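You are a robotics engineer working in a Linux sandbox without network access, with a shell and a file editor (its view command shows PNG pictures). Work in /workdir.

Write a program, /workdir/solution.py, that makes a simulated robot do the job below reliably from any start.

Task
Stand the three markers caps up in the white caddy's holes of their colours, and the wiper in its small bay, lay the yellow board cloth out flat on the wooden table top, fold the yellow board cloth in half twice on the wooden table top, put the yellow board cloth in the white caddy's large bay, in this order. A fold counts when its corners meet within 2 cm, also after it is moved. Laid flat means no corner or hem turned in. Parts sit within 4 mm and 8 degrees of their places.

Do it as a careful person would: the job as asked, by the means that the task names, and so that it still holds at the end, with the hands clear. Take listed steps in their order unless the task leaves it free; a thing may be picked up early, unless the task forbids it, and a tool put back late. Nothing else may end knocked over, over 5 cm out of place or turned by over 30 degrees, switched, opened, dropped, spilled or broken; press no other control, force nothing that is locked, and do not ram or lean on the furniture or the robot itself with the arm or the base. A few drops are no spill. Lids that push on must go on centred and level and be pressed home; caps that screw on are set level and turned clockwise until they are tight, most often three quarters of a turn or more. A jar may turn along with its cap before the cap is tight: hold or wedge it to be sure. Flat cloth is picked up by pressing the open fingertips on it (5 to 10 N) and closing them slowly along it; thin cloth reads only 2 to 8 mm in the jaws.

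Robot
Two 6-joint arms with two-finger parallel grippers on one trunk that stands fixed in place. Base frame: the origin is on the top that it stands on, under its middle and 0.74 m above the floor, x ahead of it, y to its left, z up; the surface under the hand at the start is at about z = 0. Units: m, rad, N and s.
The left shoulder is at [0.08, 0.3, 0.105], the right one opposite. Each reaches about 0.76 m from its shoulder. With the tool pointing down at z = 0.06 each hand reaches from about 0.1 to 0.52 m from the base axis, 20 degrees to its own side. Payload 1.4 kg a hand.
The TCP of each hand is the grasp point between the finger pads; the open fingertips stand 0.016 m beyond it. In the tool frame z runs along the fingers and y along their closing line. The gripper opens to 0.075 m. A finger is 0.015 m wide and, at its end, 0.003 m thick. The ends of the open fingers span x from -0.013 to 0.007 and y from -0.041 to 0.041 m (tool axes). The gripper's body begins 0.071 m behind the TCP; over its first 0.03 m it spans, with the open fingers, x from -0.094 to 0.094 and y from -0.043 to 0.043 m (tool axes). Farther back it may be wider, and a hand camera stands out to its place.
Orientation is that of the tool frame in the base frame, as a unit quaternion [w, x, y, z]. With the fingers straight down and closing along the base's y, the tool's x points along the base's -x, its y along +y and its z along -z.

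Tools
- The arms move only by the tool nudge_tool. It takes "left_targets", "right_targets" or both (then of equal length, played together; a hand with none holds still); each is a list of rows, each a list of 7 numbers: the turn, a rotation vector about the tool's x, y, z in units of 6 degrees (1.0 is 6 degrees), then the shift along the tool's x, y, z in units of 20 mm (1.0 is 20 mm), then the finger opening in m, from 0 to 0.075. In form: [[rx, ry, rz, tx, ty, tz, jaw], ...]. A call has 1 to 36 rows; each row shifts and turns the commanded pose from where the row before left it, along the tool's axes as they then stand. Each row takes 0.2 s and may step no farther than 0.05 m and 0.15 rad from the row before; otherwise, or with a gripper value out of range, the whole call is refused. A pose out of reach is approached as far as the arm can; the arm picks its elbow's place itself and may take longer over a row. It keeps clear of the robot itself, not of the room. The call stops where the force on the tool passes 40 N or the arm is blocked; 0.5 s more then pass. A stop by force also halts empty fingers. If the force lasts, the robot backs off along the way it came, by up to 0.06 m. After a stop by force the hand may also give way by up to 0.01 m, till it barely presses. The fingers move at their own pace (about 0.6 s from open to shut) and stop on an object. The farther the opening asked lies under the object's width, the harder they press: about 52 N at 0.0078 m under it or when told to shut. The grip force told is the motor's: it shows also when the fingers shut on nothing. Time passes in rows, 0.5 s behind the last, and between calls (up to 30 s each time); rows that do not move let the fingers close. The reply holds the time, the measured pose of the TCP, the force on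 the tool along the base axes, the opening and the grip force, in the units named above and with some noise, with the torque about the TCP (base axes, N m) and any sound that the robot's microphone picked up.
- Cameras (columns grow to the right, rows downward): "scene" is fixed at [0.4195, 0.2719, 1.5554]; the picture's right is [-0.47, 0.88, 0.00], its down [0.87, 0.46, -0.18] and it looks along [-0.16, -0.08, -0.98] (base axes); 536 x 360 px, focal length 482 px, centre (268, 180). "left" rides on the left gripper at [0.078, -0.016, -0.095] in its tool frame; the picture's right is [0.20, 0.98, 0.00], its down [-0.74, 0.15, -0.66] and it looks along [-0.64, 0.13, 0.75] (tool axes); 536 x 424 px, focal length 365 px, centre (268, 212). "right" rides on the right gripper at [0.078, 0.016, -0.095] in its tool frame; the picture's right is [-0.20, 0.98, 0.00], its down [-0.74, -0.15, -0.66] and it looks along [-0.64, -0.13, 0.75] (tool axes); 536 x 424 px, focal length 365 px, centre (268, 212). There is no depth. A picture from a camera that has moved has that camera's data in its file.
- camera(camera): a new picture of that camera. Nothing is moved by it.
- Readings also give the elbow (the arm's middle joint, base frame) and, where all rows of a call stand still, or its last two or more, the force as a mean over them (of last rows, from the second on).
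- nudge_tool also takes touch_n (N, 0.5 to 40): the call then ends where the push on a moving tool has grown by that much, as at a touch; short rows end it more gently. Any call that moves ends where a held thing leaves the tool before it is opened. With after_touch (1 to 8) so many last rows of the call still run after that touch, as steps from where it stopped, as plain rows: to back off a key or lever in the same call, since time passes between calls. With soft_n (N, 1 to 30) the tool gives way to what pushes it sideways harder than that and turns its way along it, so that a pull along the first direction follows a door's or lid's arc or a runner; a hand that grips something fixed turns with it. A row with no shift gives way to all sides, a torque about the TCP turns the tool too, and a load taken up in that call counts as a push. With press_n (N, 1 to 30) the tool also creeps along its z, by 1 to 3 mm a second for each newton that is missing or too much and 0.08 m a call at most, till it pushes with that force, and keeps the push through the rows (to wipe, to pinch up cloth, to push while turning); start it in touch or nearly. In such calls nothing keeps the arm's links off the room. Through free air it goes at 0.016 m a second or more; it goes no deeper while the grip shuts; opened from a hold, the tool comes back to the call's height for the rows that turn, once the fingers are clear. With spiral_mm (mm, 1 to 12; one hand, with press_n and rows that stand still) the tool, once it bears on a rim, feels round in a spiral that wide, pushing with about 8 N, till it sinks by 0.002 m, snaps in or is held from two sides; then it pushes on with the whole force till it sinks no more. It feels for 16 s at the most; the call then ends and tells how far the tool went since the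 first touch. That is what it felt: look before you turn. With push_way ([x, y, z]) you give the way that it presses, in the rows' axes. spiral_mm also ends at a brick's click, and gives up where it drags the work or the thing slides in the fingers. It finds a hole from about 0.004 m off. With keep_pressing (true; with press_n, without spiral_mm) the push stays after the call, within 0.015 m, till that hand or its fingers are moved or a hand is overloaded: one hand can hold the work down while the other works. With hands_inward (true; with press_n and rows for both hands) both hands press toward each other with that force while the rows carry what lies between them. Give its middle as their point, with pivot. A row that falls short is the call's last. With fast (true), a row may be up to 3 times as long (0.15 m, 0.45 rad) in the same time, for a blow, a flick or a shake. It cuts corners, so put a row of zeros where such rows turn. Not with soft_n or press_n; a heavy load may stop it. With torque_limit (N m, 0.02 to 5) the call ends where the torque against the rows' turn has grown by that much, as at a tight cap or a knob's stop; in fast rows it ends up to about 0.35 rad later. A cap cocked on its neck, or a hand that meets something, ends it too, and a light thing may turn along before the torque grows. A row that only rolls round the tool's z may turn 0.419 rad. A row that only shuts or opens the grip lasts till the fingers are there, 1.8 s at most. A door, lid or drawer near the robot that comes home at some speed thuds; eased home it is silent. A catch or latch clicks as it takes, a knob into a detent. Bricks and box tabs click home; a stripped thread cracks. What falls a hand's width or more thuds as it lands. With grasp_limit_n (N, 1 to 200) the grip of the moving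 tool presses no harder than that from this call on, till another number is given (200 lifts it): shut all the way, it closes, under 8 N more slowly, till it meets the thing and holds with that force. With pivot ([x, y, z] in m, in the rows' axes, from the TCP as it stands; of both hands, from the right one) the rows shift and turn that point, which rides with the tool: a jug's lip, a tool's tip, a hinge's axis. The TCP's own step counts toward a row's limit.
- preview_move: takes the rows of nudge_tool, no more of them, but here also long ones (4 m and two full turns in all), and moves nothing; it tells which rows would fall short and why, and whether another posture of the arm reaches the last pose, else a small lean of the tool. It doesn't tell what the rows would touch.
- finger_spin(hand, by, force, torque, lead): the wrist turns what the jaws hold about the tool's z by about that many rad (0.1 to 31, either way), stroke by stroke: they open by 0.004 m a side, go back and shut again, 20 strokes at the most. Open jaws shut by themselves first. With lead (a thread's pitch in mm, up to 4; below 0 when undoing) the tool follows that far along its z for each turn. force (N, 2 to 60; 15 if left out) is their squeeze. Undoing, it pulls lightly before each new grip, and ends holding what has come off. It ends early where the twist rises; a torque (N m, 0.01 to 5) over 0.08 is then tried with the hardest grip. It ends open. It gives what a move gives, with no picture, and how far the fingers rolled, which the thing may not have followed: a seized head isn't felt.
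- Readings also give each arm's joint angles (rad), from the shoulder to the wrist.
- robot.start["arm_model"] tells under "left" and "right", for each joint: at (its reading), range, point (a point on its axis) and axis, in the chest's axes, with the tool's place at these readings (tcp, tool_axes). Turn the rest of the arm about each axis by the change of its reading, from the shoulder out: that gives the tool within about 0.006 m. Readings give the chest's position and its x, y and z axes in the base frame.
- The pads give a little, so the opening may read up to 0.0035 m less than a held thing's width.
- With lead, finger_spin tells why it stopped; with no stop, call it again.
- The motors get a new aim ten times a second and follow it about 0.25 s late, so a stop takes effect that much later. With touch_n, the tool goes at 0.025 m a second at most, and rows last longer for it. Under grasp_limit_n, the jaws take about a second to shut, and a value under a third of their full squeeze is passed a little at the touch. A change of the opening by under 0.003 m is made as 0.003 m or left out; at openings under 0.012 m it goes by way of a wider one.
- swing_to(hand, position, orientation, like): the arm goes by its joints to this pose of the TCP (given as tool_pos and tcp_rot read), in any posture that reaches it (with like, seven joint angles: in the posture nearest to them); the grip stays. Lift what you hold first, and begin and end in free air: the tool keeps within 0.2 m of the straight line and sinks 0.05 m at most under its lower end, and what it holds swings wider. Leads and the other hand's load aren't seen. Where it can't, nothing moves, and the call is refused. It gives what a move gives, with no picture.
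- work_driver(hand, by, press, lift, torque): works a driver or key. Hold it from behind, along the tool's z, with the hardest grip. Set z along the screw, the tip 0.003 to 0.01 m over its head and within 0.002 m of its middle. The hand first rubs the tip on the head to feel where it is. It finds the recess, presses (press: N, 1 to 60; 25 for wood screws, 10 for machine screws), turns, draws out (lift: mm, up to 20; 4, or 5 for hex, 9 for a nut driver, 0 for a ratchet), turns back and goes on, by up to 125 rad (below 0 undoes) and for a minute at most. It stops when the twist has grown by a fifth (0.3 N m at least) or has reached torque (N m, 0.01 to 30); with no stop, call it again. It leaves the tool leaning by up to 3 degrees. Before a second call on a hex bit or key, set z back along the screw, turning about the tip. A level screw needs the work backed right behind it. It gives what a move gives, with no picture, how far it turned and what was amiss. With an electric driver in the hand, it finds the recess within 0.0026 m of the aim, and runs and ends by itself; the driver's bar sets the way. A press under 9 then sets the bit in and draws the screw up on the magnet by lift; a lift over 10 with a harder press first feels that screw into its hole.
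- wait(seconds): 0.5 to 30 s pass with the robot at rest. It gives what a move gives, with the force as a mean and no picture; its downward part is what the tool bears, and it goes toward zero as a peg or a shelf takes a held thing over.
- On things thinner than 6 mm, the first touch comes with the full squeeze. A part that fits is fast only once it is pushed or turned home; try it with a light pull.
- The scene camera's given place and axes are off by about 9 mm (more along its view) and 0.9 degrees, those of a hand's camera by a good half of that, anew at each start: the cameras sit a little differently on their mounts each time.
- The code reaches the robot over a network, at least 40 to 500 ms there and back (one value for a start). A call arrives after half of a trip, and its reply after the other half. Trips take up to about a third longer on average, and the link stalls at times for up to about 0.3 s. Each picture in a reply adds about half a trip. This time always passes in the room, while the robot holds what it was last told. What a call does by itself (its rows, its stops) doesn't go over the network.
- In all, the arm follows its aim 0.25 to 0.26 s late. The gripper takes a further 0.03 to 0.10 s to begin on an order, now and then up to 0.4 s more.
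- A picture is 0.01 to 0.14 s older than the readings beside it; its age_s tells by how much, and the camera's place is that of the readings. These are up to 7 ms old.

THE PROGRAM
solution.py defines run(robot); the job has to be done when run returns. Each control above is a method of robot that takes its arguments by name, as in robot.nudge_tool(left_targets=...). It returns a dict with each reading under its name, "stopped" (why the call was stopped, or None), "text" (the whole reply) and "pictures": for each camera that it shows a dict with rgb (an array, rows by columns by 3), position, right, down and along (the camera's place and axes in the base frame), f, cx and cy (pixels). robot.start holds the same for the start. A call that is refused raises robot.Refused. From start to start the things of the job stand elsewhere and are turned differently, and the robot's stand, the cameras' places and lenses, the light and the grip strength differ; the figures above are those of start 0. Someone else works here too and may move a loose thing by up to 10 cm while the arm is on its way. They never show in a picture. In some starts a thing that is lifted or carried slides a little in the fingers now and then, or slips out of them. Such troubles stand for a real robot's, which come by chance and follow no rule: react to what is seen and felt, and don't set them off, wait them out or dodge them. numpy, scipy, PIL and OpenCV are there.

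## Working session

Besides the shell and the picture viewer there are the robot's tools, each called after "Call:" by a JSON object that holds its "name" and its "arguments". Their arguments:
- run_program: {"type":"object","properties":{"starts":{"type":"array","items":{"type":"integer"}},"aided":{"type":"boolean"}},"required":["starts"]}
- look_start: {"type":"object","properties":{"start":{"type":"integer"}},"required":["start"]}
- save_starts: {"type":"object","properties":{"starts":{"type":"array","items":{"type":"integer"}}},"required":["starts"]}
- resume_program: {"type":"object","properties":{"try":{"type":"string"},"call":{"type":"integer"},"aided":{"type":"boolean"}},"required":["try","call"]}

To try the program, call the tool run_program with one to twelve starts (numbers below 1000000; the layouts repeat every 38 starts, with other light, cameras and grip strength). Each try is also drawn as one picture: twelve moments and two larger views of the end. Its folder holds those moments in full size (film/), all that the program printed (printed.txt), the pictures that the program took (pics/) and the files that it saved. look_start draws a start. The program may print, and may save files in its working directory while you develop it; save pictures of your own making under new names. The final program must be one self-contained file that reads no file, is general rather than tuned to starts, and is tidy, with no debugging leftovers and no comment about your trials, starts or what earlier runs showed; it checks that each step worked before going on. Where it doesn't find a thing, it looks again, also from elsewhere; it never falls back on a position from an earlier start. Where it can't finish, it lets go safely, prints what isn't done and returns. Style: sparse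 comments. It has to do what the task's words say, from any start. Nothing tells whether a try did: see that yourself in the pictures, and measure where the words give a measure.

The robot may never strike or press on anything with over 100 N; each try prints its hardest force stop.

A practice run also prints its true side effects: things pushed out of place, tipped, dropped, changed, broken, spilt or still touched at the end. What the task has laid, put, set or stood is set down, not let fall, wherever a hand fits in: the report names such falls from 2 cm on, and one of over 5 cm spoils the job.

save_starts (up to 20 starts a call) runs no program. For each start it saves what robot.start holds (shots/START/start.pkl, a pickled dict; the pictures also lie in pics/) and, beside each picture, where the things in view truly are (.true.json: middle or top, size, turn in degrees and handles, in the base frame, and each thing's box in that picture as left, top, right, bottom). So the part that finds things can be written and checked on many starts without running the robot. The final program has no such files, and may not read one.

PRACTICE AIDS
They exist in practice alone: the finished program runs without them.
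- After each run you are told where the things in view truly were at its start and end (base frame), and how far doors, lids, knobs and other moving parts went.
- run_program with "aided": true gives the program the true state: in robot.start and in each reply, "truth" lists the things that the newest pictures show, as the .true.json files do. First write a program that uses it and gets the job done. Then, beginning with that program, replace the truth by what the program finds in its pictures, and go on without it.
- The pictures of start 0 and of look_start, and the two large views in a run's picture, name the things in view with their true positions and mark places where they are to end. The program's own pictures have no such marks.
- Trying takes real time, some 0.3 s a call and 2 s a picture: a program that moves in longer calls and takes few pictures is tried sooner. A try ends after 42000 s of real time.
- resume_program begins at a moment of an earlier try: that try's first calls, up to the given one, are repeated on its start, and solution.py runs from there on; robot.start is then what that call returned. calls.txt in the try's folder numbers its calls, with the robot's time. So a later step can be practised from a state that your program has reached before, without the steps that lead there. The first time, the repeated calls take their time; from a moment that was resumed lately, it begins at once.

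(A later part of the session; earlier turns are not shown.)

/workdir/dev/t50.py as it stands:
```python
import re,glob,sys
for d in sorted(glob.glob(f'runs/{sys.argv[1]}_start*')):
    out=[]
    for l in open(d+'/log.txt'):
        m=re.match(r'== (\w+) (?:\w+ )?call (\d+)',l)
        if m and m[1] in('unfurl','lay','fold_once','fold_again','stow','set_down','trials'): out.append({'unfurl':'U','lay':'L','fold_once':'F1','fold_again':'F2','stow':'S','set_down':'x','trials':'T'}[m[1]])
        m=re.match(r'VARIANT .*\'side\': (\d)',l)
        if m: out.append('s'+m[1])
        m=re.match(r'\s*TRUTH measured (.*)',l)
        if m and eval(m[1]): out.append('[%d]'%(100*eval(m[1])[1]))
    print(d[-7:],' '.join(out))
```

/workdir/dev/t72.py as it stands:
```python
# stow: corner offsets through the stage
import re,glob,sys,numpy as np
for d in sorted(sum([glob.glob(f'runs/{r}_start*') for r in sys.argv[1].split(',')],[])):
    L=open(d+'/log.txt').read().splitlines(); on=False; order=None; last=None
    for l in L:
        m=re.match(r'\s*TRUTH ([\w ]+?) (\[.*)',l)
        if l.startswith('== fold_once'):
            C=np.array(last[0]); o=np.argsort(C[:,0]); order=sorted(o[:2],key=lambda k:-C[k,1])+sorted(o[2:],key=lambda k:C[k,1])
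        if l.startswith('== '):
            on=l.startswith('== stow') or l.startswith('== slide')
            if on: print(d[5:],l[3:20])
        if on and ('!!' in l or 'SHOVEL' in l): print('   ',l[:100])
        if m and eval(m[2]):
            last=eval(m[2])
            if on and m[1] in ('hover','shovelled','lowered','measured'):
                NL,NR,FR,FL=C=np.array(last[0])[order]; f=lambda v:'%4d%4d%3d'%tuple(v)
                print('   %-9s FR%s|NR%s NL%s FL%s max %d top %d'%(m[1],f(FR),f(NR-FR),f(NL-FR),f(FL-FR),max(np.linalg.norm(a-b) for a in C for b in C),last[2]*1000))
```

```bash
cd /workdir; cat dev/src/a_base.py dev/src/b_motion.py
```

```text
"""Tidies markers, a wiper and a board cloth into a caddy with a two-armed robot."""
from contextlib import suppress
from copy import copy
from functools import partial
from itertools import cycle, product

import cv2
import numpy as np
from scipy import ndimage
from scipy.optimize import least_squares
from scipy.spatial.transform import Rotation

UP = np.array([0.0, 0.0, 1.0])
DOWN = np.diag([-1.0, 1.0, -1.0])
JOINTS = [0, 1, 3, 4, 5, 6]
ELBOW = np.eye(6)[2]
JAW_OPEN = 0.075
TIP = 0.016
rad = np.radians


class Failed(Exception):
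    """A step could not be done."""


class Setback(Failed):
    """Something went amiss that another try may mend."""


def rot(vector):
    return cv2.Rodrigues(np.array(vector, float))[0]


def rotvec(matrix):
    return Rotation.from_matrix(matrix).as_rotvec()


def nearest_rotation(matrix):
    u, _, v = np.linalg.svd(matrix)
    return u @ v


def unit(vector):
    return np.asarray(vector, float) / (np.linalg.norm(vector) + 1e-12)


def distance(a, b):
    return float(np.linalg.norm(np.subtract(a, b)))


def wrap(angle, period=2 * np.pi):
    return (angle + period / 2) % period - period / 2


def bearing(vector):
    return float(np.arctan2(vector[1], vector[0]))


def heading(angle):
    return np.array([np.cos(angle), np.sin(angle), 0.0])


def at_height(point, z):
    return np.array([point[0], point[1], z], float)


def crossing(lines):
    """The point nearest to these lines, each a point and a way, and how far they miss it."""
    planes, start = [np.eye(3) - np.outer(way, way) for _, way in lines], lines[-1][0]
    pull = sum(plane @ (point - start) for plane, (point, _) in zip(planes, lines))
    nearest = start + np.linalg.lstsq(sum(planes), pull, rcond=1e-6)[0]
    return nearest, max(np.linalg.norm(plane @ (nearest - point)) for plane, (point, _) in zip(planes, lines))


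def frame(position, axes):
    pose = np.eye(4)
    pose[:3, :3], pose[:3, 3] = axes, position
    return pose


def flat_frame(x, y, yaw, z=0.0):
    return frame([x, y, z], rot(yaw * UP))


def twist(vector):
    return frame(vector[3:6], rot(vector[:3]))


def inverse(pose):
    return frame(-pose[:3, :3].T @ pose[:3, 3], pose[:3, :3].T)


def apply(pose, points):
    return np.asarray(points, float) @ pose[:3, :3].T + pose[:3, 3]


def shifted(pose, shift):
    return frame(pose[:3, 3] + shift, pose[:3, :3])


def blend(a, b, share):
    turn = rotvec(a[:3, :3].T @ b[:3, :3])
    return frame(a[:3, 3] + share * (b[:3, 3] - a[:3, 3]), a[:3, :3] @ rot(share * turn))


def pointing(position, yaw, lean=0.0):
    """Tool pose with the fingers down, leaning forward along yaw; the jaws close across yaw."""
    return frame(position, rot(yaw * UP) @ rot([0, -lean, 0]) @ DOWN)


class Camera:
    def __init__(self, pose, picture):
        self.pose, self.f = pose, picture["f"]
        self.centre = np.array([picture["cx"], picture["cy"]]) - 0.5
        self.position = pose[:3, 3]

    def project(self, points):
        local = (np.asarray(points, float) - self.position) @ self.pose[:3, :3]
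        return local[..., :2] / np.maximum(local[..., 2:], 1e-3) * self.f + self.centre

    def rays(self, pixels):
        flat = (np.asarray(pixels, float) - self.centre) / self.f
        return np.concatenate([flat, np.ones_like(flat[..., :1])], -1) @ self.pose[:3, :3].T

    def on_plane(self, pixels, z):
        rays = self.rays(pixels)
        return self.position + rays * (z - self.position[2]) / np.minimum(rays[..., 2:], -1e-3)


def given_pose(picture):
    axes = np.array([picture["right"], picture["down"], picture["along"]]).T
    return frame(picture["position"], nearest_rotation(axes))


class Arm:
    """Kinematics of one arm. Its offsets (six of the joints, three of the base) and its camera mount get calibrated."""

    def __init__(self, side, start):
        model, chest = start["arm_model"][side], np.array(start["chest position"])
        self.side = side
        self.at = np.array(model["at"])[JOINTS]
        self.limits = np.array(model["range"])[JOINTS]
        self.points = np.array(model["point"])[JOINTS] + chest
        self.axes = np.array([unit(a) for a in np.array(model["axis"])[JOINTS]])
        self.home = frame(model["tcp"] + chest, nearest_rotation(np.array(model["tool_axes"]).T))
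        self.base = at_height(self.points[0], 0.0)
        self.offsets = np.zeros(9)
        self.jaw = start[side + "_width"]
        self.load = np.zeros((0, 3))
        self.read(start)
        self.given_mount = inverse(self.read_pose) @ given_pose(start["pictures"][side])
        self.mount = self.given_mount

    def read(self, reply):
        w, x, y, z = reply[self.side + "_tcp_rot"]
        self.read_pose = frame(reply[self.side + "_tool_pos"], Rotation.from_quat([x, y, z, w]).as_matrix())
        self.joints = np.array(reply[self.side + "_joint angles"])[JOINTS]
        self.width, self.squeeze = reply[self.side + "_width"], reply[self.side + "_grasp_force"]

    def links(self, joints, offsets):
        pose, points, axes = frame(offsets[6:], np.eye(3)), [], []
        for point, axis, angle in zip(self.points, self.axes, joints + offsets[:6] - self.at):
            points.append(apply(pose, point))
            axes.append(pose[:3, :3] @ axis)
            turn = rot(axis * angle)
            pose = pose @ frame(point - turn @ point, turn)
        return pose @ self.home, np.array(points), np.array(axes)

    def forward(self, joints):
        """The tool's pose as it is read at these joint readings."""
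        return self.links(joints, np.zeros(9))[0]

    def true_pose(self, joints):
        return self.links(joints, self.offsets)[0]

    def skeleton(self, joints):
        """Points along the links, the hand and its camera."""
        pose, points, _ = self.links(joints, self.offsets)
        bends = np.r_[points, apply(pose, [[0, 0, -0.1], [0.1, 0, -0.11], [0, 0, -0.09], [0, 0, -0.02]])]
        return np.concatenate([np.linspace(a, b, int(distance(a, b) / 0.025) + 2) for a, b in zip(bends, bends[1:])])

    def correction(self, joints, offsets=None):
        return self.links(joints, self.offsets if offsets is None else offsets)[0] @ inverse(self.forward(joints))

    @property
    def pose(self):
        return self.correction(self.joints) @ self.read_pose

    @property
    def position(self):
        return self.pose[:3, 3]

    def solve(self, goal, seed=None, margin=0.02):
        """Joint readings that put the true tool at the goal, or None."""
        if seed is None:
            toward = bearing(goal[:3, 3] - self.base) * self.axes[0, 2]
            seed = [toward, 0.5, 1.4, 1.2, 1.57, 0.0]
        lowest, highest = self.limits[:, 0] + margin + 3 * max(margin, 0) * ELBOW, self.limits[:, 1] - margin
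        joints, sizes = seed + ELBOW * max(0.3 - seed[2], 0), [np.inf] * 4
        for _ in range(40):
            pose, points, axes = self.links(joints, self.offsets)
            error = np.r_[goal[:3, 3] - pose[:3, 3], 0.3 * rotvec(goal[:3, :3] @ pose[:3, :3].T)]
            sizes.append(np.linalg.norm(error))
            if sizes[-1] < 1e-4:
                return joints
            if sizes[-1] > 0.9 * sizes[-5]:
                break
            jacobian = np.c_[np.cross(axes, pose[:3, 3] - points), 0.3 * axes].T
            step = np.linalg.solve(jacobian.T @ jacobian + 2e-5 * np.eye(6), jacobian.T @ error)
            step *= min(1.0, 0.5 / np.abs(step).max())
            joints = np.clip(joints + step, lowest, highest)
        return None

    def within_reach(self, goal, seed=None, margin=0.05):
        """The goal, leaning away from the arm's base (or back) by as little as it takes to reach it."""
        across = np.cross(unit(at_height(goal[:3, 3], 0.0) - self.base), UP)
        for lean in rad([0, 4, 8, 12, 16, 20, -8, 25, 30, -16, 36, 42, 50, 60, 70]):
            pose = frame(goal[:3, 3], rot(across * lean) @ goal[:3, :3])
            if self.solve(pose, seed, margin) is not None:
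                return pose
        raise Setback(f"the {self.side} hand cannot reach {np.round(goal[:3, 3], 2)}")

    def trace(self, poses, joints):
        """Joint readings along straight lines through the poses."""
        route, count = [], 4 if len(poses) < 5 else 1
        for a, b in zip(poses, poses[1:]):
            for k in range(count):
                joints = self.solve(blend(a, b, (k + 1) / count), joints, margin=-0.03)
                if joints is None:
                    raise Setback(f"the {self.side} hand cannot reach {np.round(b[:3, 3], 2)}")
                route.append(joints)
        return route


CLUTTER_TOP, ARM_GAP = 0.095, 0.125
PARK = {"left": rad(45), "right": rad(5)}
HAND_POINTS = np.array([(x, y * side, z) for side in (-1, 1) for x, y, z in (
    (0, 0.04, TIP), (-0.094, 0.043, -0.071), (0.1, 0.043, -0.071), (0.11, 0.03, -0.11), (-0.04, 0.04, -0.18))])


def as_rows(poses, jaws):
    steps = [inverse(a) @ b for a, b in zip(poses, poses[1:])]
    return [np.r_[rotvec(step[:3, :3]) / rad(6), step[:3, 3] / 0.02, min(jaw, JAW_OPEN)].tolist() for step, jaw in zip(steps, jaws)]


class Body:
    """Moves the arms through true poses and keeps their readings."""

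    def __init__(self, robot):
        self.robot = robot
        self.left, self.right = Arm("left", robot.start), Arm("right", robot.start)
        self.reply = robot.start
        self.posts = []

    def call(self, tool, **arguments):
        reply = getattr(self.robot, tool)(**arguments)
        if "clock" in reply:
            self.reply = reply
            self.left.read(reply)
            self.right.read(reply)
        return reply

    def play(self, paths, openings=None, **options):
        """Runs paths of read poses, one row a pose. Returns why it stopped early, or None."""
        rows = {}
        for arm, path in paths.items():
            jaws = [arm.jaw] * len(path) if openings is None else arm.jaw * np.array(openings)
            rows[arm.side + "_targets"], arm.jaw = as_rows([arm.read_pose] + path, jaws), jaws[-1]
        for first in range(0, len(next(iter(rows.values()))), 36):
            stopped = self.call("nudge_tool", **{k: v[first:first + 36] for k, v in rows.items()}, **options)["stopped"]
            if stopped:
                return stopped
        return None

    def follow(self, routes, speed, spin=0.66, **options):
        """Runs equally long lists of joint readings together, in rows that start and end softly."""
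        curves = {arm: [arm.read_pose] + [arm.forward(joints) for joints in route] for arm, route in routes.items()}
        cost = np.max([[max(distance(a[:3, 3], b[:3, 3]) / speed, np.linalg.norm(rotvec(a[:3, :3].T @ b[:3, :3])) / spin, 1e-6)
                        for a, b in zip(curve, curve[1:])] for curve in curves.values()], 0)
        times = np.r_[0, np.cumsum(cost)]
        count = int(np.ceil(times[-1] / 0.2))
        weights = np.ones(count + 1 if count > 1 else 1)
        weights[[0, -1]] = 0.5
        marks = np.interp(np.cumsum(weights) / weights.sum() * times[-1], times, np.arange(len(times)))
        indices = np.minimum(marks.astype(int), len(cost) - 1)
        stopped = self.play({arm: [blend(curve[i], curve[i + 1], m - i) for i, m in zip(indices, marks)]
                             for arm, curve in curves.items()}, **options)
        if not stopped and max(distance(arm.read_pose[:3, 3], curve[-1][:3, 3]) for arm, curve in curves.items()) > 0.035:
            return "the arm fell short"
        return stopped

    def glide(self, routes, speed=0.15, **options):
        """Straight lines through the true poses of each arm's route."""
        return self.follow({arm: arm.trace([arm.pose] + route, arm.joints) for arm, route in routes.items()}, speed, **options)

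    def go(self, arm, *route, speed=0.15, **options):
        return self.glide({arm: list(route)}, speed, **options)

    def allows(self, arm, route):
        """Whether the hand can follow the route, with room to spare toward its base."""
        route = [shifted(pose, 0.008 * unit(arm.base - at_height(pose[:3, 3], 0))) for pose in route]
        try:
            poses = [arm.forward(joints) for joints in arm.trace([arm.pose] + route, arm.joints)]
        except Setback:
            return False
        rows = as_rows([arm.read_pose] + poses, [arm.jaw] * len(poses))
        return "short" not in self.robot.preview_move(**{arm.side + "_targets": rows})["text"]

    def miss(self, arm, goal):
        """How far, seen from above, the load or else the TCP is from where the goal would have it."""
        points = arm.load if len(arm.load) else np.zeros((1, 3))
        return np.linalg.norm((apply(arm.pose, points) - apply(goal, points))[:, :2], axis=1).max()

    def settle(self, arm, goal, tolerance=0.001, tries=4):
        """Friction holds each joint back, but by the same amount whenever it comes from the same side."""
        route = arm.trace([arm.pose, goal, shifted(goal, -0.01 * UP)], arm.joints)
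        joints, side = route[3], np.sign(route[-1] - route[3])
        if np.abs(joints - arm.joints).max() > 0.06:
            self.follow({arm: route[:3] + [joints - 0.02 * side]}, 0.1)
        for _ in range(tries):
            self.play({arm: [arm.forward(joints - back * side) for back in (0.018, 0.018, 0.011, 0.005, 0)]})
            if self.miss(arm, goal) < tolerance and abs(arm.position[2] - goal[2, 3]) < 0.003:
                break

    def grip(self, jaws, rows=1, **options):
        for arm, jaw in jaws.items():
            arm.jaw = jaw
        return self.play({arm: [arm.read_pose] * rows for arm in jaws}, **options)

    def gap(self, left, right):
        """The distance between the arms at these joint readings."""
        return np.linalg.norm(self.left.skeleton(left)[:, None] - self.right.skeleton(right), axis=2).min()

    def headroom(self, arm, joints):
        """How far the hand and its load are above whatever may stand on the table."""
        points = apply(arm.true_pose(joints), np.r_[HAND_POINTS, arm.load])
        tops = np.full(len(points), CLUTTER_TOP)
        for post in self.posts:
            tops = np.maximum(tops, post[2] + np.minimum(0.015, 0.15 - 1.4 * np.linalg.norm(points[:, :2] - post[:2], axis=1)))
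        return float((points[:, 2] - tops).min())

    def over_posts(self, pose):
        """The pose, raised if the fingers would come near a standing marker."""
        return shifted(pose, 0.055 * UP * any(distance(pose[:2, 3], post[:2]) < 0.085 for post in self.posts))

    def rise(self, arm, joints):
        """Joint readings on the way straight up from these ones until the hand is clear."""
        route, start = [joints], arm.true_pose(joints)
        for height in np.arange(0.015, 0.2, 0.015):
            if self.headroom(arm, route[-1]) > 0:
                break
            pose = arm.within_reach(shifted(start, UP * height), route[-1], margin=0.0)
            route.append(arm.solve(pose, route[-1], margin=0.0))
        return route

    def passage(self, arm, start, goal):
        """Joint readings that lead up from the start, over everything and down to the goal."""
        up, down = self.rise(arm, start), self.rise(arm, goal)[::-1]
        shares = np.linspace(0, 1, 21)[1:-1, None]
        for hump in np.arange(0, 0.8, 0.05):
            over = up[-1] + shares * (down[0] - up[-1]) - hump * np.sin(np.pi * shares) * np.eye(6)[1]
            if min(self.headroom(arm, joints) for joints in over) > -0.005:
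                break
        return up[1:] + list(over) + down

    def rehearse(self, legs):
        """The routes for these goals in turn, and how near they bring the arms to each other."""
        now, plan, gaps = {arm: arm.joints for arm in (self.left, self.right)}, [], []
        for leg in legs:
            routes = {arm: self.passage(arm, now[arm], goal) for arm, goal in leg.items()}
            longest = max(map(len, routes.values()))
            plan.append({arm: route + route[-1:] * (longest - len(route)) for arm, route in routes.items()})
            for k in range(longest):
                now.update({arm: route[k] for arm, route in plan[-1].items()})
                gaps.append(self.gap(*now.values()))
        return min(gaps), plan

    def parking(self, arm):
        return arm.solve(pointing(arm.base + 0.2 * heading(PARK[arm.side]) + 0.14 * UP, PARK[arm.side], 0.2))

    def travel(self, goals, speed=0.22):
        """Takes each arm to a pose or to joint readings, from free air to free air. An empty hand gives way."""
        goals = {arm: goal if np.ndim(goal) == 1 else arm.solve(goal) for arm, goal in goals.items()}
        if any(goal is None for goal in goals.values()):
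            raise Setback("a place is out of reach")
        singly = [{arm: goal} for arm, goal in goals.items()]
        orders = [[goals]] + [singly, singly[::-1]] * (len(goals) > 1)
        orders += [[{arm: self.parking(arm)}] + sorted(singly, key=lambda leg: arm in leg)
                   for arm in (self.right, self.left) if arm.jaw > 0 and list(goals) != [arm]]
        for _ in range(3):
            plans = []
            for legs in orders:
                plans.append(self.rehearse(legs))
                if plans[-1][0] > min(ARM_GAP, self.gap(self.left.joints, self.right.joints) - 0.005):
                    break
            stopped = None
            for routes in max(plans, key=lambda plan: plan[0])[1]:
                stopped = stopped or self.follow(routes, speed)
            if not stopped:
                return
        raise Setback(f"an arm was stopped on its way: {stopped}")

    def park(self, *arms):
        for arm in arms:
            arm.jaw = JAW_OPEN
        self.travel({arm: self.parking(arm) for arm in arms})
```

```bash
cd /workdir; cat dev/dbg.py dev/dbgc.py dev/cu.py dev/cv.py; python3 dev/t50.py 075 | cut -c1-420
```

```text
import pickle, traceback, time
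np.set_printoptions(linewidth=200, suppress=True, precision=4)
LOG = open('log.txt', 'w'); COUNT = dict(call=0, pic=0)
def log(*a): print(*a, file=LOG, flush=True)
_call = Body.call
def call(self, tool, **k):
    r = _call(self, tool, **k); COUNT['call'] += 1
    if tool == 'camera':
        COUNT['pic'] += 1; self.truth = r.get('truth'); log(COUNT['call'], 'camera', k['camera'])
    else:
        arms = [a for a in (self.left, self.right) if a.side + '_targets' in k]
        log(COUNT['call'], 't%.1f' % r['clock'], *[f"{a.side[0]}{len(k[a.side+'_targets'])} {(a.position*1000).round(1)} w{a.width*1000:.1f} g{r[a.side+'_grasp_force']:.0f} f{r[a.side+'_wrist_force'][2]:.0f} roll{np.degrees(a.pose[2,1]):.1f}" for a in arms], {n: v for n, v in k.items() if 'targets' not in n} or '', (r['stopped'] or '')[:70], '|'.join(l for l in r['text'].splitlines() if 'sound' in l or 'short' in l))
    return r
Body.call = call
_look = Bench.look
VIEWS = []
class Packed:
    def __init__(s, rgb): s.data = cv2.imencode('.jpg', rgb, [cv2.IMWRITE_JPEG_QUALITY, 96, cv2.IMWRITE_JPEG_SAMPLING_FACTOR, cv2.IMWRITE_JPEG_SAMPLING_FACTOR_444])[1].tobytes()
    def __reduce__(s): return eval, ("__import__('cv2').imdecode(__import__('numpy').frombuffer(d, 'uint8'), 1)", dict(d=s.data))
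def look(self, arm=None):
    v = _look(self, arm); v.n = COUNT['call']; v.fits = []
    VIEWS.append(dict(n=v.n, picture=dict(v.picture, rgb=Packed(v.picture['rgb'])), side=arm and arm.side, reply={k: x for k, x in self.body.reply.items() if k != 'pictures'}, camera=v.camera.pose, mount=arm and arm.mount, offsets=arm and arm.offsets, truth=self.body.truth, fits=v.fits, cast=self.casts['scene' if arm is None else arm.side]))
    return v
Bench.look = look
QUIET = []
def quiet(f):
    def g(view, *a, **k):
        QUIET.append(1); r = f(view, *a, **k); QUIET.pop()
        if not QUIET: note(view, r)
        return r
    return g
def note(v, f):
    v.fits.append((f.model.__name__, f.camera.pose, f.pose, f.share))
    log('   fit', v.n, f.model.__name__, '%.2f' % f.share, f.count, (f.pose[:3, 3] * 1000).round(1), np.degrees(rotvec(f.pose[:3, :3])).round(1))
fit_caddy, held_marker = quiet(fit_caddy), quiet(held_marker)
_fit = Fit.__init__
def fit_init(self, sights, model, guess, spread, stages, pivot=None):
    _fit(self, sights, model, guess, spread, stages, pivot)
    v, c = sights[0]; self.model, self.camera = model, c
    if model is not ring_edges and hasattr(v, 'fits') and not QUIET:
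        note(v, self)
Fit.__init__ = fit_init
_solve = Calibration.solve
def cal_solve(self):
    m = _solve(self); log('   cal', m.round(1), [np.degrees(a.offsets[:6]).round(1).tolist() for a in self.arms], (self.caddy[:3, 3] * 1000).round(1), len(self.tips)); return m
Calibration.solve = cal_solve
_miss = Body.miss
def miss(self, arm, goal):
    m = _miss(self, arm, goal); log('   miss %.1f dz %.1f' % (m * 1000, (arm.position[2] - goal[2, 3]) * 1000)); return m
Body.miss = miss
def save_state(bench, name='state.pkl'):
    robot, views = bench.body.robot, bench.views
    bench.body.robot = None; bench.views = []
    pickle.dump(dict(call=COUNT['call'], casts=bench.casts, caddy=bench.caddy, colours=bench.hole_colours, posts=bench.body.posts, arms={a.side: vars(a) for a in (bench.left, bench.right)}), open(name, 'wb'))
    bench.body.robot, bench.views = robot, views
def guarded(f):
    def run(robot):
        try: f(robot)
        except Exception: print(traceback.format_exc()[-900:]); log(traceback.format_exc())
        pickle.dump(VIEWS[:500], open('views.pkl', 'wb'))
    return run
def restore(robot, run, name='state.pkl'):
    S = pickle.load(open(f'/workdir/runs/{run}/{name}', 'rb')); now = robot.start
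    first = pickle.load(open(f'/workdir/runs/{run}/start.pkl', 'rb')); pickle.dump(first, open('start.pkl', 'wb'))
    class Old: start = first
    bench = Bench(Old); bench.body.robot = robot
    for a in (bench.left, bench.right): vars(a).update(S['arms'][a.side]); a.offsets = np.r_[a.offsets, 0, 0, 0][:9]
    bench.casts, bench.caddy, bench.hole_colours, bench.body.posts = S['casts'], S['caddy'], S['colours'], S['posts']
    bench.body.call('wait', seconds=0.5); COUNT['call'] = S['call']; COUNT['call'] += 1
    return bench
def restore3(robot):
    bench = restore(robot, '011_start3'); c = pickle.load(open('/workdir/dev/cal3.pkl', 'rb'))
    for a, (o, m) in zip((bench.left, bench.right), c): a.offsets, a.mount = np.r_[o, 0, 0, 0], m
    bench.caddy = c[2]; bench.body.posts = [at_height(p, 0.139) for p in apply(c[2], HOLES)]
    bench.casts['right'] = pickle.load(open('/workdir/runs/013_start3/views.pkl', 'rb'))[0]['cast']
    return bench
def T(bench, tag=''):
    t = [t for t in bench.body.truth or [] if 'cloth' in t['name']]
    log('  TRUTH', tag, t and [(np.array(t[0]['own_corners']) * 1000).astype(int).tolist(), t[0]['lies_open'], t[0]['top_z']])

def S(bench, tag=''):
    v = bench.look(); T(bench, tag); return v
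def desc(c):
    return None if c is None else ((c.tip * 1000).astype(int)[:2], 'in', int(np.degrees(bearing(c.inward))), c.is_square)
def again(robot, run, name='state.pkl'):
    return restore(robot, run, name)
def variant():
    import fcntl
    with open('/workdir/dev/queue.txt', 'r+') as f:
        fcntl.flock(f, fcntl.LOCK_EX); lines = f.read().splitlines(); f.seek(0); f.truncate(); f.write('\n'.join(lines[1:]))
    log('VARIANT', lines[0], time.strftime('%H:%M:%S')); return eval('dict(%s)' % lines[0])
def mm(x): return (np.array(x) * 1000).round().astype(int).tolist()
def spy(cls, name, before=None, after=None):
    f = getattr(cls, name)
    def g(self, *a, **k):
        if before: before(self, *a, **k)
        try: r = f(self, *a, **k)
        except Failed as e:
            if not hasattr(e, 'told'): e.told = 1; log('  !!', name, e)
            raise
        if after: after(self, r, *a, **k)
        return r
    setattr(cls, name, g)
def stage(name):
    def before(self, *a, **k):
        log('==', name, 'call', COUNT['call'], time.strftime('%H:%M:%S'))
        save_state(self.bench, 'state%d.pkl' % COUNT['call'])
        pickle.dump((name, getattr(self, 'spot', 0), getattr(self, 'table_edge', 0), [(type(x).__name__, vars(x)) if hasattr(x, '__dict__') else (None, x) for x in a if name != 'lay']), open('stage%d.pkl' % COUNT['call'], 'wb'))
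    return before
for _n in ('unfurl', 'spread', 'lay', 'smooth', 'fold_once', 'fold_again', 'stow', 'slide', 'set_down'): spy(Cloth, _n, stage(_n))
spy(Cloth, 'find_spot', None, lambda s, r: log('  spot', mm(s.spot), s.table_edge))
spy(Cloth, 'fold_over')
spy(Outline, 'cover', None, lambda s, r, *a: (T(BENCH[0], 'halfway'), log('  cover %.2f' % r)))
spy(Hands, 'sight', None, lambda s, r, arm, c, *a: (log('  SIGHT', arm.side[0], COUNT['call'], 'tips', mm(tips_of(arm)), 'corner', mm(r), 'moved', mm(r - c)), T(s.bench, 'sight')))
def told_quad(s, q, *a): log('  quad %.2f' % q.share, mm(q.corners[:, :2]), mm(q.lengths), 'dents', mm(q.dents), 'blunts', mm(q.blunts), np.degrees(q.skews).astype(int))
_quad = Outline.quad; spy(Outline, 'quad', None, told_quad)
spy(Hands, 'measure', None, lambda s, o, *a: (T(s.bench, 'measured'), log('  share %.2f' % o.share)))
spy(Hands, 'find_tip', None, lambda s, c, *a: (T(s.bench, 'tip'), log('  tip', desc(c))))
spy(Outline, 'edge', None, lambda s, p, near, *a: log('  sight', mm(near), p is not None and mm(p - near)))
_hanging_tip = hanging_tip
def hanging_tip(view, line):
    r = _hanging_tip(view, line); log('  hanging', mm(line), r and (mm(r[0]), mm(r[1]))); return r
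spy(Hands, 'close_on', lambda s, arm, tip, best, jam: (T(s.bench, 'hang'), log('  close_on', mm(tip), int(np.degrees(best)))), lambda s, r, arm, *a: log('  closed_on', int(np.degrees(r)), 'lean', int(np.degrees(np.linalg.norm(tilt_of(arm)))), mm(arm.width)))
spy(Hands, 'hover', None, lambda s, r, *a: T(s.bench, 'hover'))
spy(Hands, 'catch', None, lambda s, r, arm, *a: (s.bench.look(arm), T(s.bench, 'caught')))
spy(Hands, 'pinch', None, lambda s, r, grasps, *a, **k: ([s.bench.look(arm) for arm in grasps], T(s.bench, 'closed'), log('  pressed', [mm(g.point) for g in grasps.values()])) if PEEK else None)
spy(Hands, 'carry', None, lambda s, r, routes, *a: S(s.bench, 'high') if PEEK and max(tips_of(arm)[2] for arm in routes) > 0.25 else None); spy(Cloth, 'fold_again')
PEEK = True
for _n in ('pick_marker', 'move_marker', 'press_home', 'insert_marker', 'pick_wiper', 'seat_wiper', 'put_back'): spy(Parts, _n, stage(_n))
for _n in ('marker_stands', 'wiper_sits'): spy(Parts, _n, None, lambda s, r, *a: log('  check', r))
spy(Bench, 'survey'); spy(Bench, 'search'); spy(Cloth, 'put_away', stage('put_away'))
BENCH = []
_init = Bench.__init__
def bench_init(self, robot):
    _init(self, robot); BENCH[:] = [self]
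    if robot.start['clock'] < 0.01: pickle.dump(robot.start, open('start.pkl', 'wb'))
Bench.__init__ = bench_init
def resume(robot, run, call):
    bench = restore(robot, run, 'state%d.pkl' % call); name, spot, edge, a = pickle.load(open(f'/workdir/runs/{run}/stage{call}.pkl', 'rb'))
    cloth = Cloth(bench); cloth.spot, cloth.table_edge = spot, edge
    def thaw(kind, x):
        if kind is None: return x
        o = object.__new__(globals()[kind]); vars(o).update(x); return o
    return cloth, [thaw(*x) for x in a]
# close-ups with truth: items(runs) -> list of dict(run,tag,side,n,frm,elev,point,C,view)
import sys,re,glob,pickle,os,numpy as np; sys.path.insert(0,'/workdir/dev')
from lib import *
def items(runs):
    out=[]
    for d in sorted(sum([glob.glob(f'/workdir/runs/{r}_start*') for r in runs.split(',')],[])):
        L=open(d+'/log.txt').read().splitlines(); rows=[]
        for i,l in enumerate(L):
            m=re.match(r'  CLOSEUP (\w+) (\w) (\d+) (-?\d+) (\d+) (\[.*\])',l)
            if m:
                t=eval(L[i+1].split('closeup ')[1]); rows.append(dict(run=os.path.basename(d),tag=m[1],side=m[2],n=int(m[3]),frm=int(m[4]),elev=int(m[5]),point=np.array(eval(m[6]))/1000,C=np.array(t[0])/1000 if t else None))
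        if not rows: continue
        V={v['n']:v for v in pickle.load(open(d+'/views.pkl','rb'))}
        for r in rows:
            if r['n'] in V:
                v=V[r['n']]; r['v']={k:v[k] for k in ('picture','camera','cast','mount','side')}; r['v']['width']=v['reply'][v['side']+'_width']
                t=[t for t in v['truth'] or [] if 'cloth' in t['name']]
                if t: r['C']=np.array(t[0]['own_corners'])
                out.append(r)
    return out
if __name__=='__main__':
    I=items(sys.argv[1]); pickle.dump(I,open('/workdir/dev/cu_%s.pkl'%sys.argv[1].replace(',','_'),'wb')); print(len(I))
    from collections import Counter; print(Counter((i['tag'],i['side'],i['frm'],i['elev']) for i in I))
# crops round the corner: cv.py file tag frm,elev [first] [count]
import sys,pickle,numpy as np; sys.path.insert(0,'/workdir/dev'); from lib import *; from ov import tile
def crop(r,s=2,w=100,h=70,marks=True,img=None):
    v=r['v']; cam=Camera(v['camera'],v['picture']); c=cam.project(r['point']); rgb=v['picture']['rgb'] if img is None else img
    M=np.array([[s,0,s*(w-c[0])],[0,s,s*(h*1.2-c[1])]]); im=cv2.warpAffine(rgb,M,(2*w*s,2*h*s),flags=cv2.INTER_CUBIC)
    if img is None: im=np.clip(im*min(2.0,220/np.percentile(im,98)),0,255).astype(np.uint8)
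    im=np.ascontiguousarray(im[::-1,::-1]); C=r['C']; C=C[np.linalg.norm((C-r['point'])[:,:2],axis=1)<.12]; C=C[np.argsort(C[:,2])]
    if marks:
        for p,col in zip(cam.project(C),((255,0,0),(255,0,255),(0,0,255),(0,255,255))):
            q=np.array([2*w*s-1,2*h*s-1])-(M@np.r_[p,1]); cv2.circle(im,tuple(np.round(q).astype(int).tolist()),2,col,-1)
    d=max([distance(a,b) for a in C for b in C] or [0])
    cv2.putText(im,'%s:%d e%d d%d'%(r['run'][9:],r['n'],r['elev'],d*1000),(4,14),0,0.45,(255,255,255),1); return im
if __name__=='__main__':
    I=[r for r in pickle.load(open(sys.argv[1],'rb')) if r['tag']==sys.argv[2] and '%d,%d'%(r['frm'],r['elev']) in sys.argv[3].split('/')]
    a=int(sys.argv[4]) if len(sys.argv)>4 else 0; n=int(sys.argv[5]) if len(sys.argv)>5 else 16
    tile([crop(r) for r in I[a:a+n]],width=1620)
tart100 [28] U L [89] L [88] U x [41] U L [61] U L [55] U L [77] L [93] x [93] x [93] x [93] x [93] U L [82] L [98] L [95] [97] L [93] L [97] [99] F1 [51] F2 x [27] S [27]
tart101 [28] U L [52] U L [54] U L [81] L [98] [100] F1 [51] F2 [26] U x [20] U L [86] L [79] U x [22] U L [86] L [98] [99] F1 [52] F2 [26] S [25]
tart102 [28] U L [86] L [95] [99] F1 [51] F2 [27] S [25]
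tart103 [28] U L [78] L x [44] U L [71] U L [61] U L [68] x [70] x [71] U L [95] L [99] [98] L [98] [99] F1 [50] F2 [28] U L [65] U x [28] U L [64] U x x
tart104 [28] U L [74] L [86] L [90] L [88] U L [60] U L [50] U L [82] L [99] [99] L [99] [100] F1 [52] F2 [27] U x [20] U x [36] U L [86] L [98] [98] F1 [51] F2 [26] U L [35] U L [95] L x
tart105 [28] U L [78] L [98] [100] F1 [51] F2 x [44] U x [52] U L [90] L [98] [100] L [97] [99] F1 [51] F2 [26] U x [21] U x [24] U L [96] [98] L [97] [98] L [96] L [96] [97] x [97] x [97] x [97] x [97] U L [79] L [99] [99] F1 [51] F2 [26] U L x
start94 [28] U L [73] L [90] x [90] L [97] [99] L [100] L x [96] L [94] L [90] U x [31] U x [37] U L [79] L [98] L [89] U x [87] L [97] [99] F1 [50] F2 [27] S x [26] [26] S [22] [23]
start95 [28] U L [69] L [83] L [99] [100] F1 [52] F2 [26] S [26]
start96 [28] U x [23] U L x [28] U L [95] L [98] [100] F1 [52] F2 [35] U L [63] L [80] L [80] U L [80] L [97] [99] F1 [50] F2 x [27] U L [46] U x [31] U L [79] L [99] [100] F1 [50] F2 [27] U L x
start97 [28] U L [68] L [74] L [71] U x [37] U L [82] L [99] L [99] [99] F1 [52] F2 x [48] U L [82] L [100] [98] F1 [50] F2 [27] U x [54] L [99] [98] L [98] [99] L [99] [99] F1 [50] F2 x [44] U x x
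start98 [28] U L [80] L [96] [99] F1 [49] U L [77] L [81] U L [79] L x [56] U L [93] L [92] L [98] [98] L [98] [99] F1 [50] F2 [27] U x [16] U L [86] L [97] [98] F1 [52] F2 [27] S [26]
start99 [28] U L [80] L [97] [100] F1 [50] F2 [28] U x [19] U x [37] U x [33] U L x [22] U L [87] L [97] [97] L [98] [99] F1 [52] F2 [26] U L [81] x [81] x [81] U L [89] L [97] [99] F1 [51] F2 [27] S [26]
```

```bash
cd /workdir; python3 dev/t69.py 075 | cut -c1-220; python3 dev/t70.py 075 inset | cut -c1-220; python3 dev/t72.py 075 | cut -c1-220
```

```text
075s100/1 0.98 len[293 291 286 284] d10 b13 sk2 | true [278 290 288 280] z[3 1 8 1] top 9 -> L[ -6 -19   7] R[ 0 -2  5] len2[296 150 301 124]
075s101/1 0.98 len[294 293 287 288] d 5 b14 sk1 | true [289 297 289 285] z[12  1  4  1] top12 -> L[-8 -1  2] R[-4  1  5] len2[300 147 299 145]
075s101/2 0.97 len[287 295 286 291] d 4 b 4 sk1 | true [291 292 283 288] z[ 1  1  1 11] top11 -> L[ 7 -2  1] R[-12  -7   4] len2[301 141 300 149]
075s102/1 0.97 len[289 292 291 292] d 7 b 6 sk1 | true [292 296 290 293] z[10  1  1  1] top10 -> L[2 1 2] R[-1  1  6] len2[296 144 292 144]
075s103/1 0.98 len[289 288 287 292] d 8 b13 sk3 | true [287 295 285 289] z[11  1  1  1] top11 -> L[ -9 -31   2] R[12 15  1] len2[298 146 282 138]
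075s104/1 0.99 len[292 295 292 299] d 5 b 5 sk1 | true [295 296 293 296] z[3 4 1 2] top 7 -> L[-3  3  2] R[-3  3  2] len2[300 147 300 147]
075s104/2 0.98 len[275 295 288 297] d15 b12 sk3 | true [283 297 289 289] z[18  6  1  1] top18 -> L[-54 -10   3] R[20 27  0] len2[305 127 289 149]
075s105/1 0.99 len[296 291 292 294] d 5 b 3 sk0 | true [295 294 293 297] z[1 1 1 1] top 6 -> L[-1  1 12] R[3 1 1] len2[296 148 297 151]
075s105/2 0.98 len[291 280 292 297] d 7 b 4 sk2 | true [292 290 292 294] z[ 2 11  1  5] top11 -> L[ 14 -10  -2] R[ 4 -9  0] len2[302 129 298 141]
075s105/3 0.98 len[288 288 289 293] d 7 b 6 sk2 | true [292 295 288 292] z[1 4 1 4] top 7 -> L[-9  1 15] R[1 2 2] len2[295 140 297 145]
075s94/1 0.98 len[291 278 288 299] d12 b11 sk3 | true [289 293 285 292] z[1 4 1 4] top 9 -> L[  1 -30   0] R[-7 -6  4] len2[298 143 298 138]
075s95/1 1.00 len[294 291 292 296] d 5 b 8 sk1 | true [293 296 290 293] z[11  1  2  1] top12 -> L[2 2 2] R[-1 -1  1] len2[299 146 298 145]
075s96/1 0.99 len[296 292 294 291] d 6 b 6 sk0 | true [295 294 292 293] z[1 1 6 3] top 6 -> L[-4 -1  1] R[-3  3 14] len2[302 148 300 144]
075s96/2 0.99 len[294 284 296 300] d 7 b 9 sk3 | true [293 291 290 293] z[ 1 17  1  8] top17 -> L[-1 -2  1] R[ 0 -1  4] len2[301 140 295 147]
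075s96/3 0.99 len[292 285 293 296] d 5 b 4 sk2 | true [295 293 294 293] z[ 2 15  5  3] top15 -> L[-1  2  5] R[1 4 0] len2[300 143 299 149]
075s97/1 0.98 len[292 298 284 291] d 4 b 6 sk3 | true [296 297 289 294] z[3 1 4 1] top 8 -> L[-10   1   0] R[90 20  2] len2[274 167 287 134]
075s97/2 0.98 len[297 291 282 291] d 8 b12 sk3 | true [296 289 289 291] z[1 1 1 3] top11 -> L[-9 -4  2] R[ 4 10  6] len2[300 142 290 144]
075s97/3 0.98 len[293 279 290 291] d 9 b12 sk3 | true [279 281 290 293] z[ 1 14  1  1] top14 -> L[-6  5 12] R[10 22  0] len2[299 140 301 143]
075s98/1 0.97 len[290 292 292 291] d 6 b 5 sk0 | true [291 293 293 293] z[7 1 1 1] top10 -> L[-17  33   0] R[-12  36   2] len2[299 106 328 129]
075s98/2 0.98 len[294 279 288 296] d15 b 6 sk3 | true [293 292 288 295] z[1 8 2 1] top 9 -> L[-5  4  2] R[1 6 0] len2[297 131 301 149]
075s98/3 0.97 len[294 284 283 293] d 5 b 8 sk2 | true [294 289 288 295] z[5 2 4 3] top10 -> L[-3  2  0] R[2 4 7] len2[295 145 300 145]
075s99/1 0.98 len[292 290 294 291] d 4 b 4 sk1 | true [291 294 294 297] z[1 1 1 1] top 9 -> L[-1  0  8] R[0 2 5] len2[295 146 283 146]
075s99/2 0.98 len[292 286 291 287] d 9 b 6 sk0 | true [292 290 293 295] z[ 5 10  1  1] top10 -> L[-4  1  3] R[0 5 2] len2[296 143 300 141]
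075s99/3 0.98 len[292 290 286 291] d 5 b 5 sk0 | true [292 294 287 296] z[1 4 1 1] top 8 -> L[-2 -3  8] R[-3 -3  3] len2[298 147 297 146]
075s100  840 68 L  -6 -19  7 R   0  -2  5 w1.8 c0.00 measure an arm was stopped on  -> NR  -1  -1  2 NL  -2  10  5 FL   3   0  8 max  11 xy  11 q0.25 [131 149 143 152] d18
075s101  398 68 L  -8  -1  2 R  -4   1  5 w1.8 c0.00 -> NR  -4   0  2 NL -13   2 15 FL   2  40  4 max  42 xy  40 q0.26 [149 141 152 158] d9
075s101  779 68 L   7  -2  1 R -12  -7  4 w2.2 c0.00 -> NR -10  -5  2 NL  -4  -1  2 FL  -7  12  8 max  18 xy  17 q0.25 [155 149 141 152] d7
075s102  275 68 L   2   1  2 R  -1   1  6 w2.0 c0.00 -> NR   0   2  4 NL   2   4 17 FL  -2  11 15 max  18 xy  11 q0.25 [147 156 145 151] d7
075s103  723 68 L  -9 -31  2 R  12  15  1 w2.3 c0.00 -> NR  12  13 -2 NL  14 -14  6 FL  21   5 13 max  28 xy  27 q0.26 [157 138 138 150] d15
075s104  588 52 L  -3   3  2 R  -3   3  2 w2.2 c0.00 -> NR  -1   4  2 NL  -8 -12  5 FL   5   4  4 max  20 xy  20 q0.27 [153 125 157 165] d15
075s104  883 52 L -54 -10  3 R  20  27  0 w2.7 c0.00 -> NR  21  30  0 NL -45   6  7 FL   4   0  7 max  70 xy  70 q0.24 [137 141 140 154] d26
075s105  316 52 L  -1   1 12 R   3   1  1 w1.8 c0.36 fold_over a layer was left beh -> NR   4   3  1 NL   3 277 17 FL  10 294  0 max 294 xy 294 q0.42 [284 148 289  73] d41
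075s105  605 52 L  14 -10 -2 R   4  -9  0 w2.0 c0.00 -> NR   5  -8  0 NL  -1  -7 12 FL -16  -1 11 max  24 xy  22 q0.24 [141 138 151 149] d10
075s105 1291 52 L  -9   1 15 R   1   2  2 w2.0 c0.00 -> NR   1   3  1 NL -11 -18  2 FL  -5  10  5 max  28 xy  28 q0.25 [142 123 155 158] d15
075s94  684 52 L   1 -30  0 R  -7  -6  4 w1.8 c0.00 -> NR  -9  -6  1 NL  -4   2  2 FL   1   3 11 max  16 xy  13 q0.26 [153 152 141 152] d4
075s95  301 68 L   2   2  2 R  -1  -1  1 w1.9 c0.00 -> NR  -1   0  2 NL   4   4  6 FL   0   7  9 max  11 xy   7 q0.25 [147 152 143 157] d6
075s96  418 52 L  -4  -1  1 R  -3   3 14 w1.7 c0.00 -> NR  -2   2  9 NL   2  -1 15 FL  11 229 -3 max 230 xy 230 q0.26 [269 141 222  35] d47
075s96  693 52 L  -1  -2  1 R   0  -1  4 w2.3 c0.00 carry stopped in row 1 (left h -> NR   6  -4  5 NL  -1 -26 14 FL  -5 -10 40 max  41 xy  26 q0.26 [145 143 146 165] d9
075s96  981 52 L  -1   2  5 R   1   4  0 w2.1 c0.00 -> NR   3   3  0 NL  -5   8  9 FL  -7  17 20 max  27 xy  18 q0.32 [150 173 159 188] d8
075s97  620 52 L -10   1  0 R  90  20  2 w2.2 c0.12 fold_over a layer was left beh -> NR  95  29 -2 NL  27 294  2 FL  41 293  0 max 295 xy 295 q0.45 [258 171 267  77] d28
075s97  816 52 L  -9  -4  2 R   4  10  6 w2.6 c0.00 -> NR   4   8  1 NL  -3 -18  0 FL   5   1  4 max  26 xy  26 q0.25 [154 127 147 159] d9
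075s97 1094 52 L  -6   5 12 R  10  22  0 w1.6 c0.11 fold_over a layer was left beh -> NR  10  23  0 NL  20 274 18 FL  23 293  3 max 293 xy 293 q0.42 [298 142 290  61] d43
075s98  643 68 L  -5   4  2 R   1   6  0 w2.1 c0.00 -> NR   2   5  1 NL -17 -10  8 FL -11   1 15 max  25 xy  24 q0.25 [144 150 142 156] d11
075s98  886 68 L  -3   2  0 R   2   4  7 w2.1 c0.00 -> NR   1   1  5 NL   2  -1  9 FL   4   8  7 max  11 xy   9 q0.25 [148 146 145 152] d3
075s99  287 52 L  -1   0  8 R   0   2  5 w2.1 c0.00 -> NR   1   2  1 NL   3 -24  5 FL   8  -2 11 max  26 xy  26 q0.26 [151 114 162 155] d18
075s99  733 52 L  -4   1  3 R   0   5  2 w2.1 c0.00 -> NR   6  24  2 NL -20 -21  5 FL  -7   6 28 max  52 xy  51 q0.25 [132 149 137 157] d26
075s99  986 52 L  -2  -3  8 R  -3  -3  3 w2.4 c0.00 -> NR  -2  -2  1 NL  -7 -18  7 FL   2  -3  6 max  20 xy  19 q0.26 [139 140 150 162] d8
075_start100 stow call 879 20:
   hover     FR 469 -21  1|NR  -1  -1  2 NL  -2  10  5 FL   3   0  8 max 11 top 20
      SHOVEL w3.5
   shovelled FR 464  14  2|NR   0  -1  3 NL  -3  14  5 FL   3   3  7 max 15 top 60
   lowered   FR 426 594  7|NR  -2  -2  3 NL  -4  14  5 FL   5   2  9 max 16 top 51
   measured  FR 425 594  7|NR  -1  -2  3 NL  -3  14  5 FL   7   3  9 max 16 top 24
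075_start101 stow call 817 20:
   hover     FR 483 -15  1|NR -10  -5  2 NL  -4  -1  2 FL  -7  12  8 max 18 top 23
      SHOVEL w3.0
   shovelled FR 480  21  1|NR  -9  -4  2 NL  -4   0  3 FL  -7  15  8 max 20 top 48
   lowered   FR 439 586  6|NR  -8   7  3 NL   0  13  3 FL  -3  23 10 max 25 top 43
   measured  FR 439 586  6|NR  -8   7  3 NL   0  12  3 FL  -3  23 10 max 25 top 33
075_start102 stow call 315 20:
   hover     FR 473 -10  1|NR   0   2  4 NL   2   4 17 FL  -2  11 15 max 18 top 23
      SHOVEL w3.1
   shovelled FR 471  26  1|NR   0   2  4 NL   2   5 17 FL  -2  11 15 max 18 top 55
   lowered   FR 433 591  6|NR   4  17  6 NL   7  19 14 FL   3  22 14 max 26 top 50
   measured  FR 432 591  7|NR   5  17  5 NL   8  18 12 FL   4  21 12 max 24 top 33
075_start94 stow call 723 21:
   hover     FR 489 -25  1|NR  -9  -6  1 NL  -4   2  2 FL   1   3 11 max 16 top 25
      !! shovel the finger did not get under the cloth
075_start94 slide call 745 21
   measured  FR 490 -40  1|NR  -8  -6  1 NL  -4   3  2 FL   2   6 12 max 19 top 24
075_start94 stow call 758 21:
   hover     FR 490 -40  1|NR  -8  -6  1 NL  -4   3  2 FL   2   6 12 max 19 top 24
      SHOVEL w11.3
   shovelled FR 498  -5  2|NR  -8  -5  0 NL  -6   8  1 FL   0  13 11 max 22 top 55
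   lowered   FR 447 601  6|NR  -3   1  2 NL  -2  13  2 FL   1  14 12 max 18 top 49
   measured  FR 451 612  6|NR  -3   0  2 NL  -3  12  2 FL  -1  11 12 max 16 top 47
075_start94 slide call 787 21
   measured  FR 437 591  6|NR  -3   1  2 NL  -2  13  2 FL   0  12 12 max 16 top 42
075_start95 stow call 343 20:
   hover     FR 451 -26  1|NR  -1   0  2 NL   4   4  6 FL   0   7  9 max 11 top 14
      SHOVEL w5.3
   shovelled FR 453  14  1|NR  -1  -1  2 NL   3   3  7 FL   0   6  9 max 10 top 60
   lowered   FR 436 600  6|NR  -1  -2  2 NL   1  -1  6 FL  -3   0  8 max 8 top 51
   measured  FR 436 600  6|NR  -1  -2  2 NL   1  -1  6 FL  -1   3  8 max 8 top 22
075_start98 stow call 924 20:
   hover     FR 475 -14  1|NR   1   1  5 NL   2  -1  9 FL   4   8  7 max 11 top 19
      SHOVEL w2.4
   shovelled FR 473   7  1|NR   0   0  5 NL   1   2  9 FL   3  10  7 max 12 top 49
   lowered   FR 431 577  8|NR  -1   1  5 NL   3  13  7 FL   4  18  6 max 19 top 50
   measured  FR 431 576  7|NR   0   1  6 NL   3  12  8 FL   4  18  7 max 19 top 26
075_start99 stow call 1026 21
   hover     FR 488 -13  1|NR  -2  -2  1 NL  -7 -18  7 FL   2  -3  6 max 20 top 21
      SHOVEL w3.2
   shovelled FR 490  19  1|NR  -2  -3  1 NL  -8 -16  6 FL   2  -2  7 max 18 top 61
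   lowered   FR 442 614  6|NR  -2  -2  1 NL  -3 -17  6 FL   2  -7  9 max 18 top 57
   measured  FR 442 614  6|NR  -1  -2  1 NL  -3 -16  6 FL   2  -5  9 max 17 top 25
```

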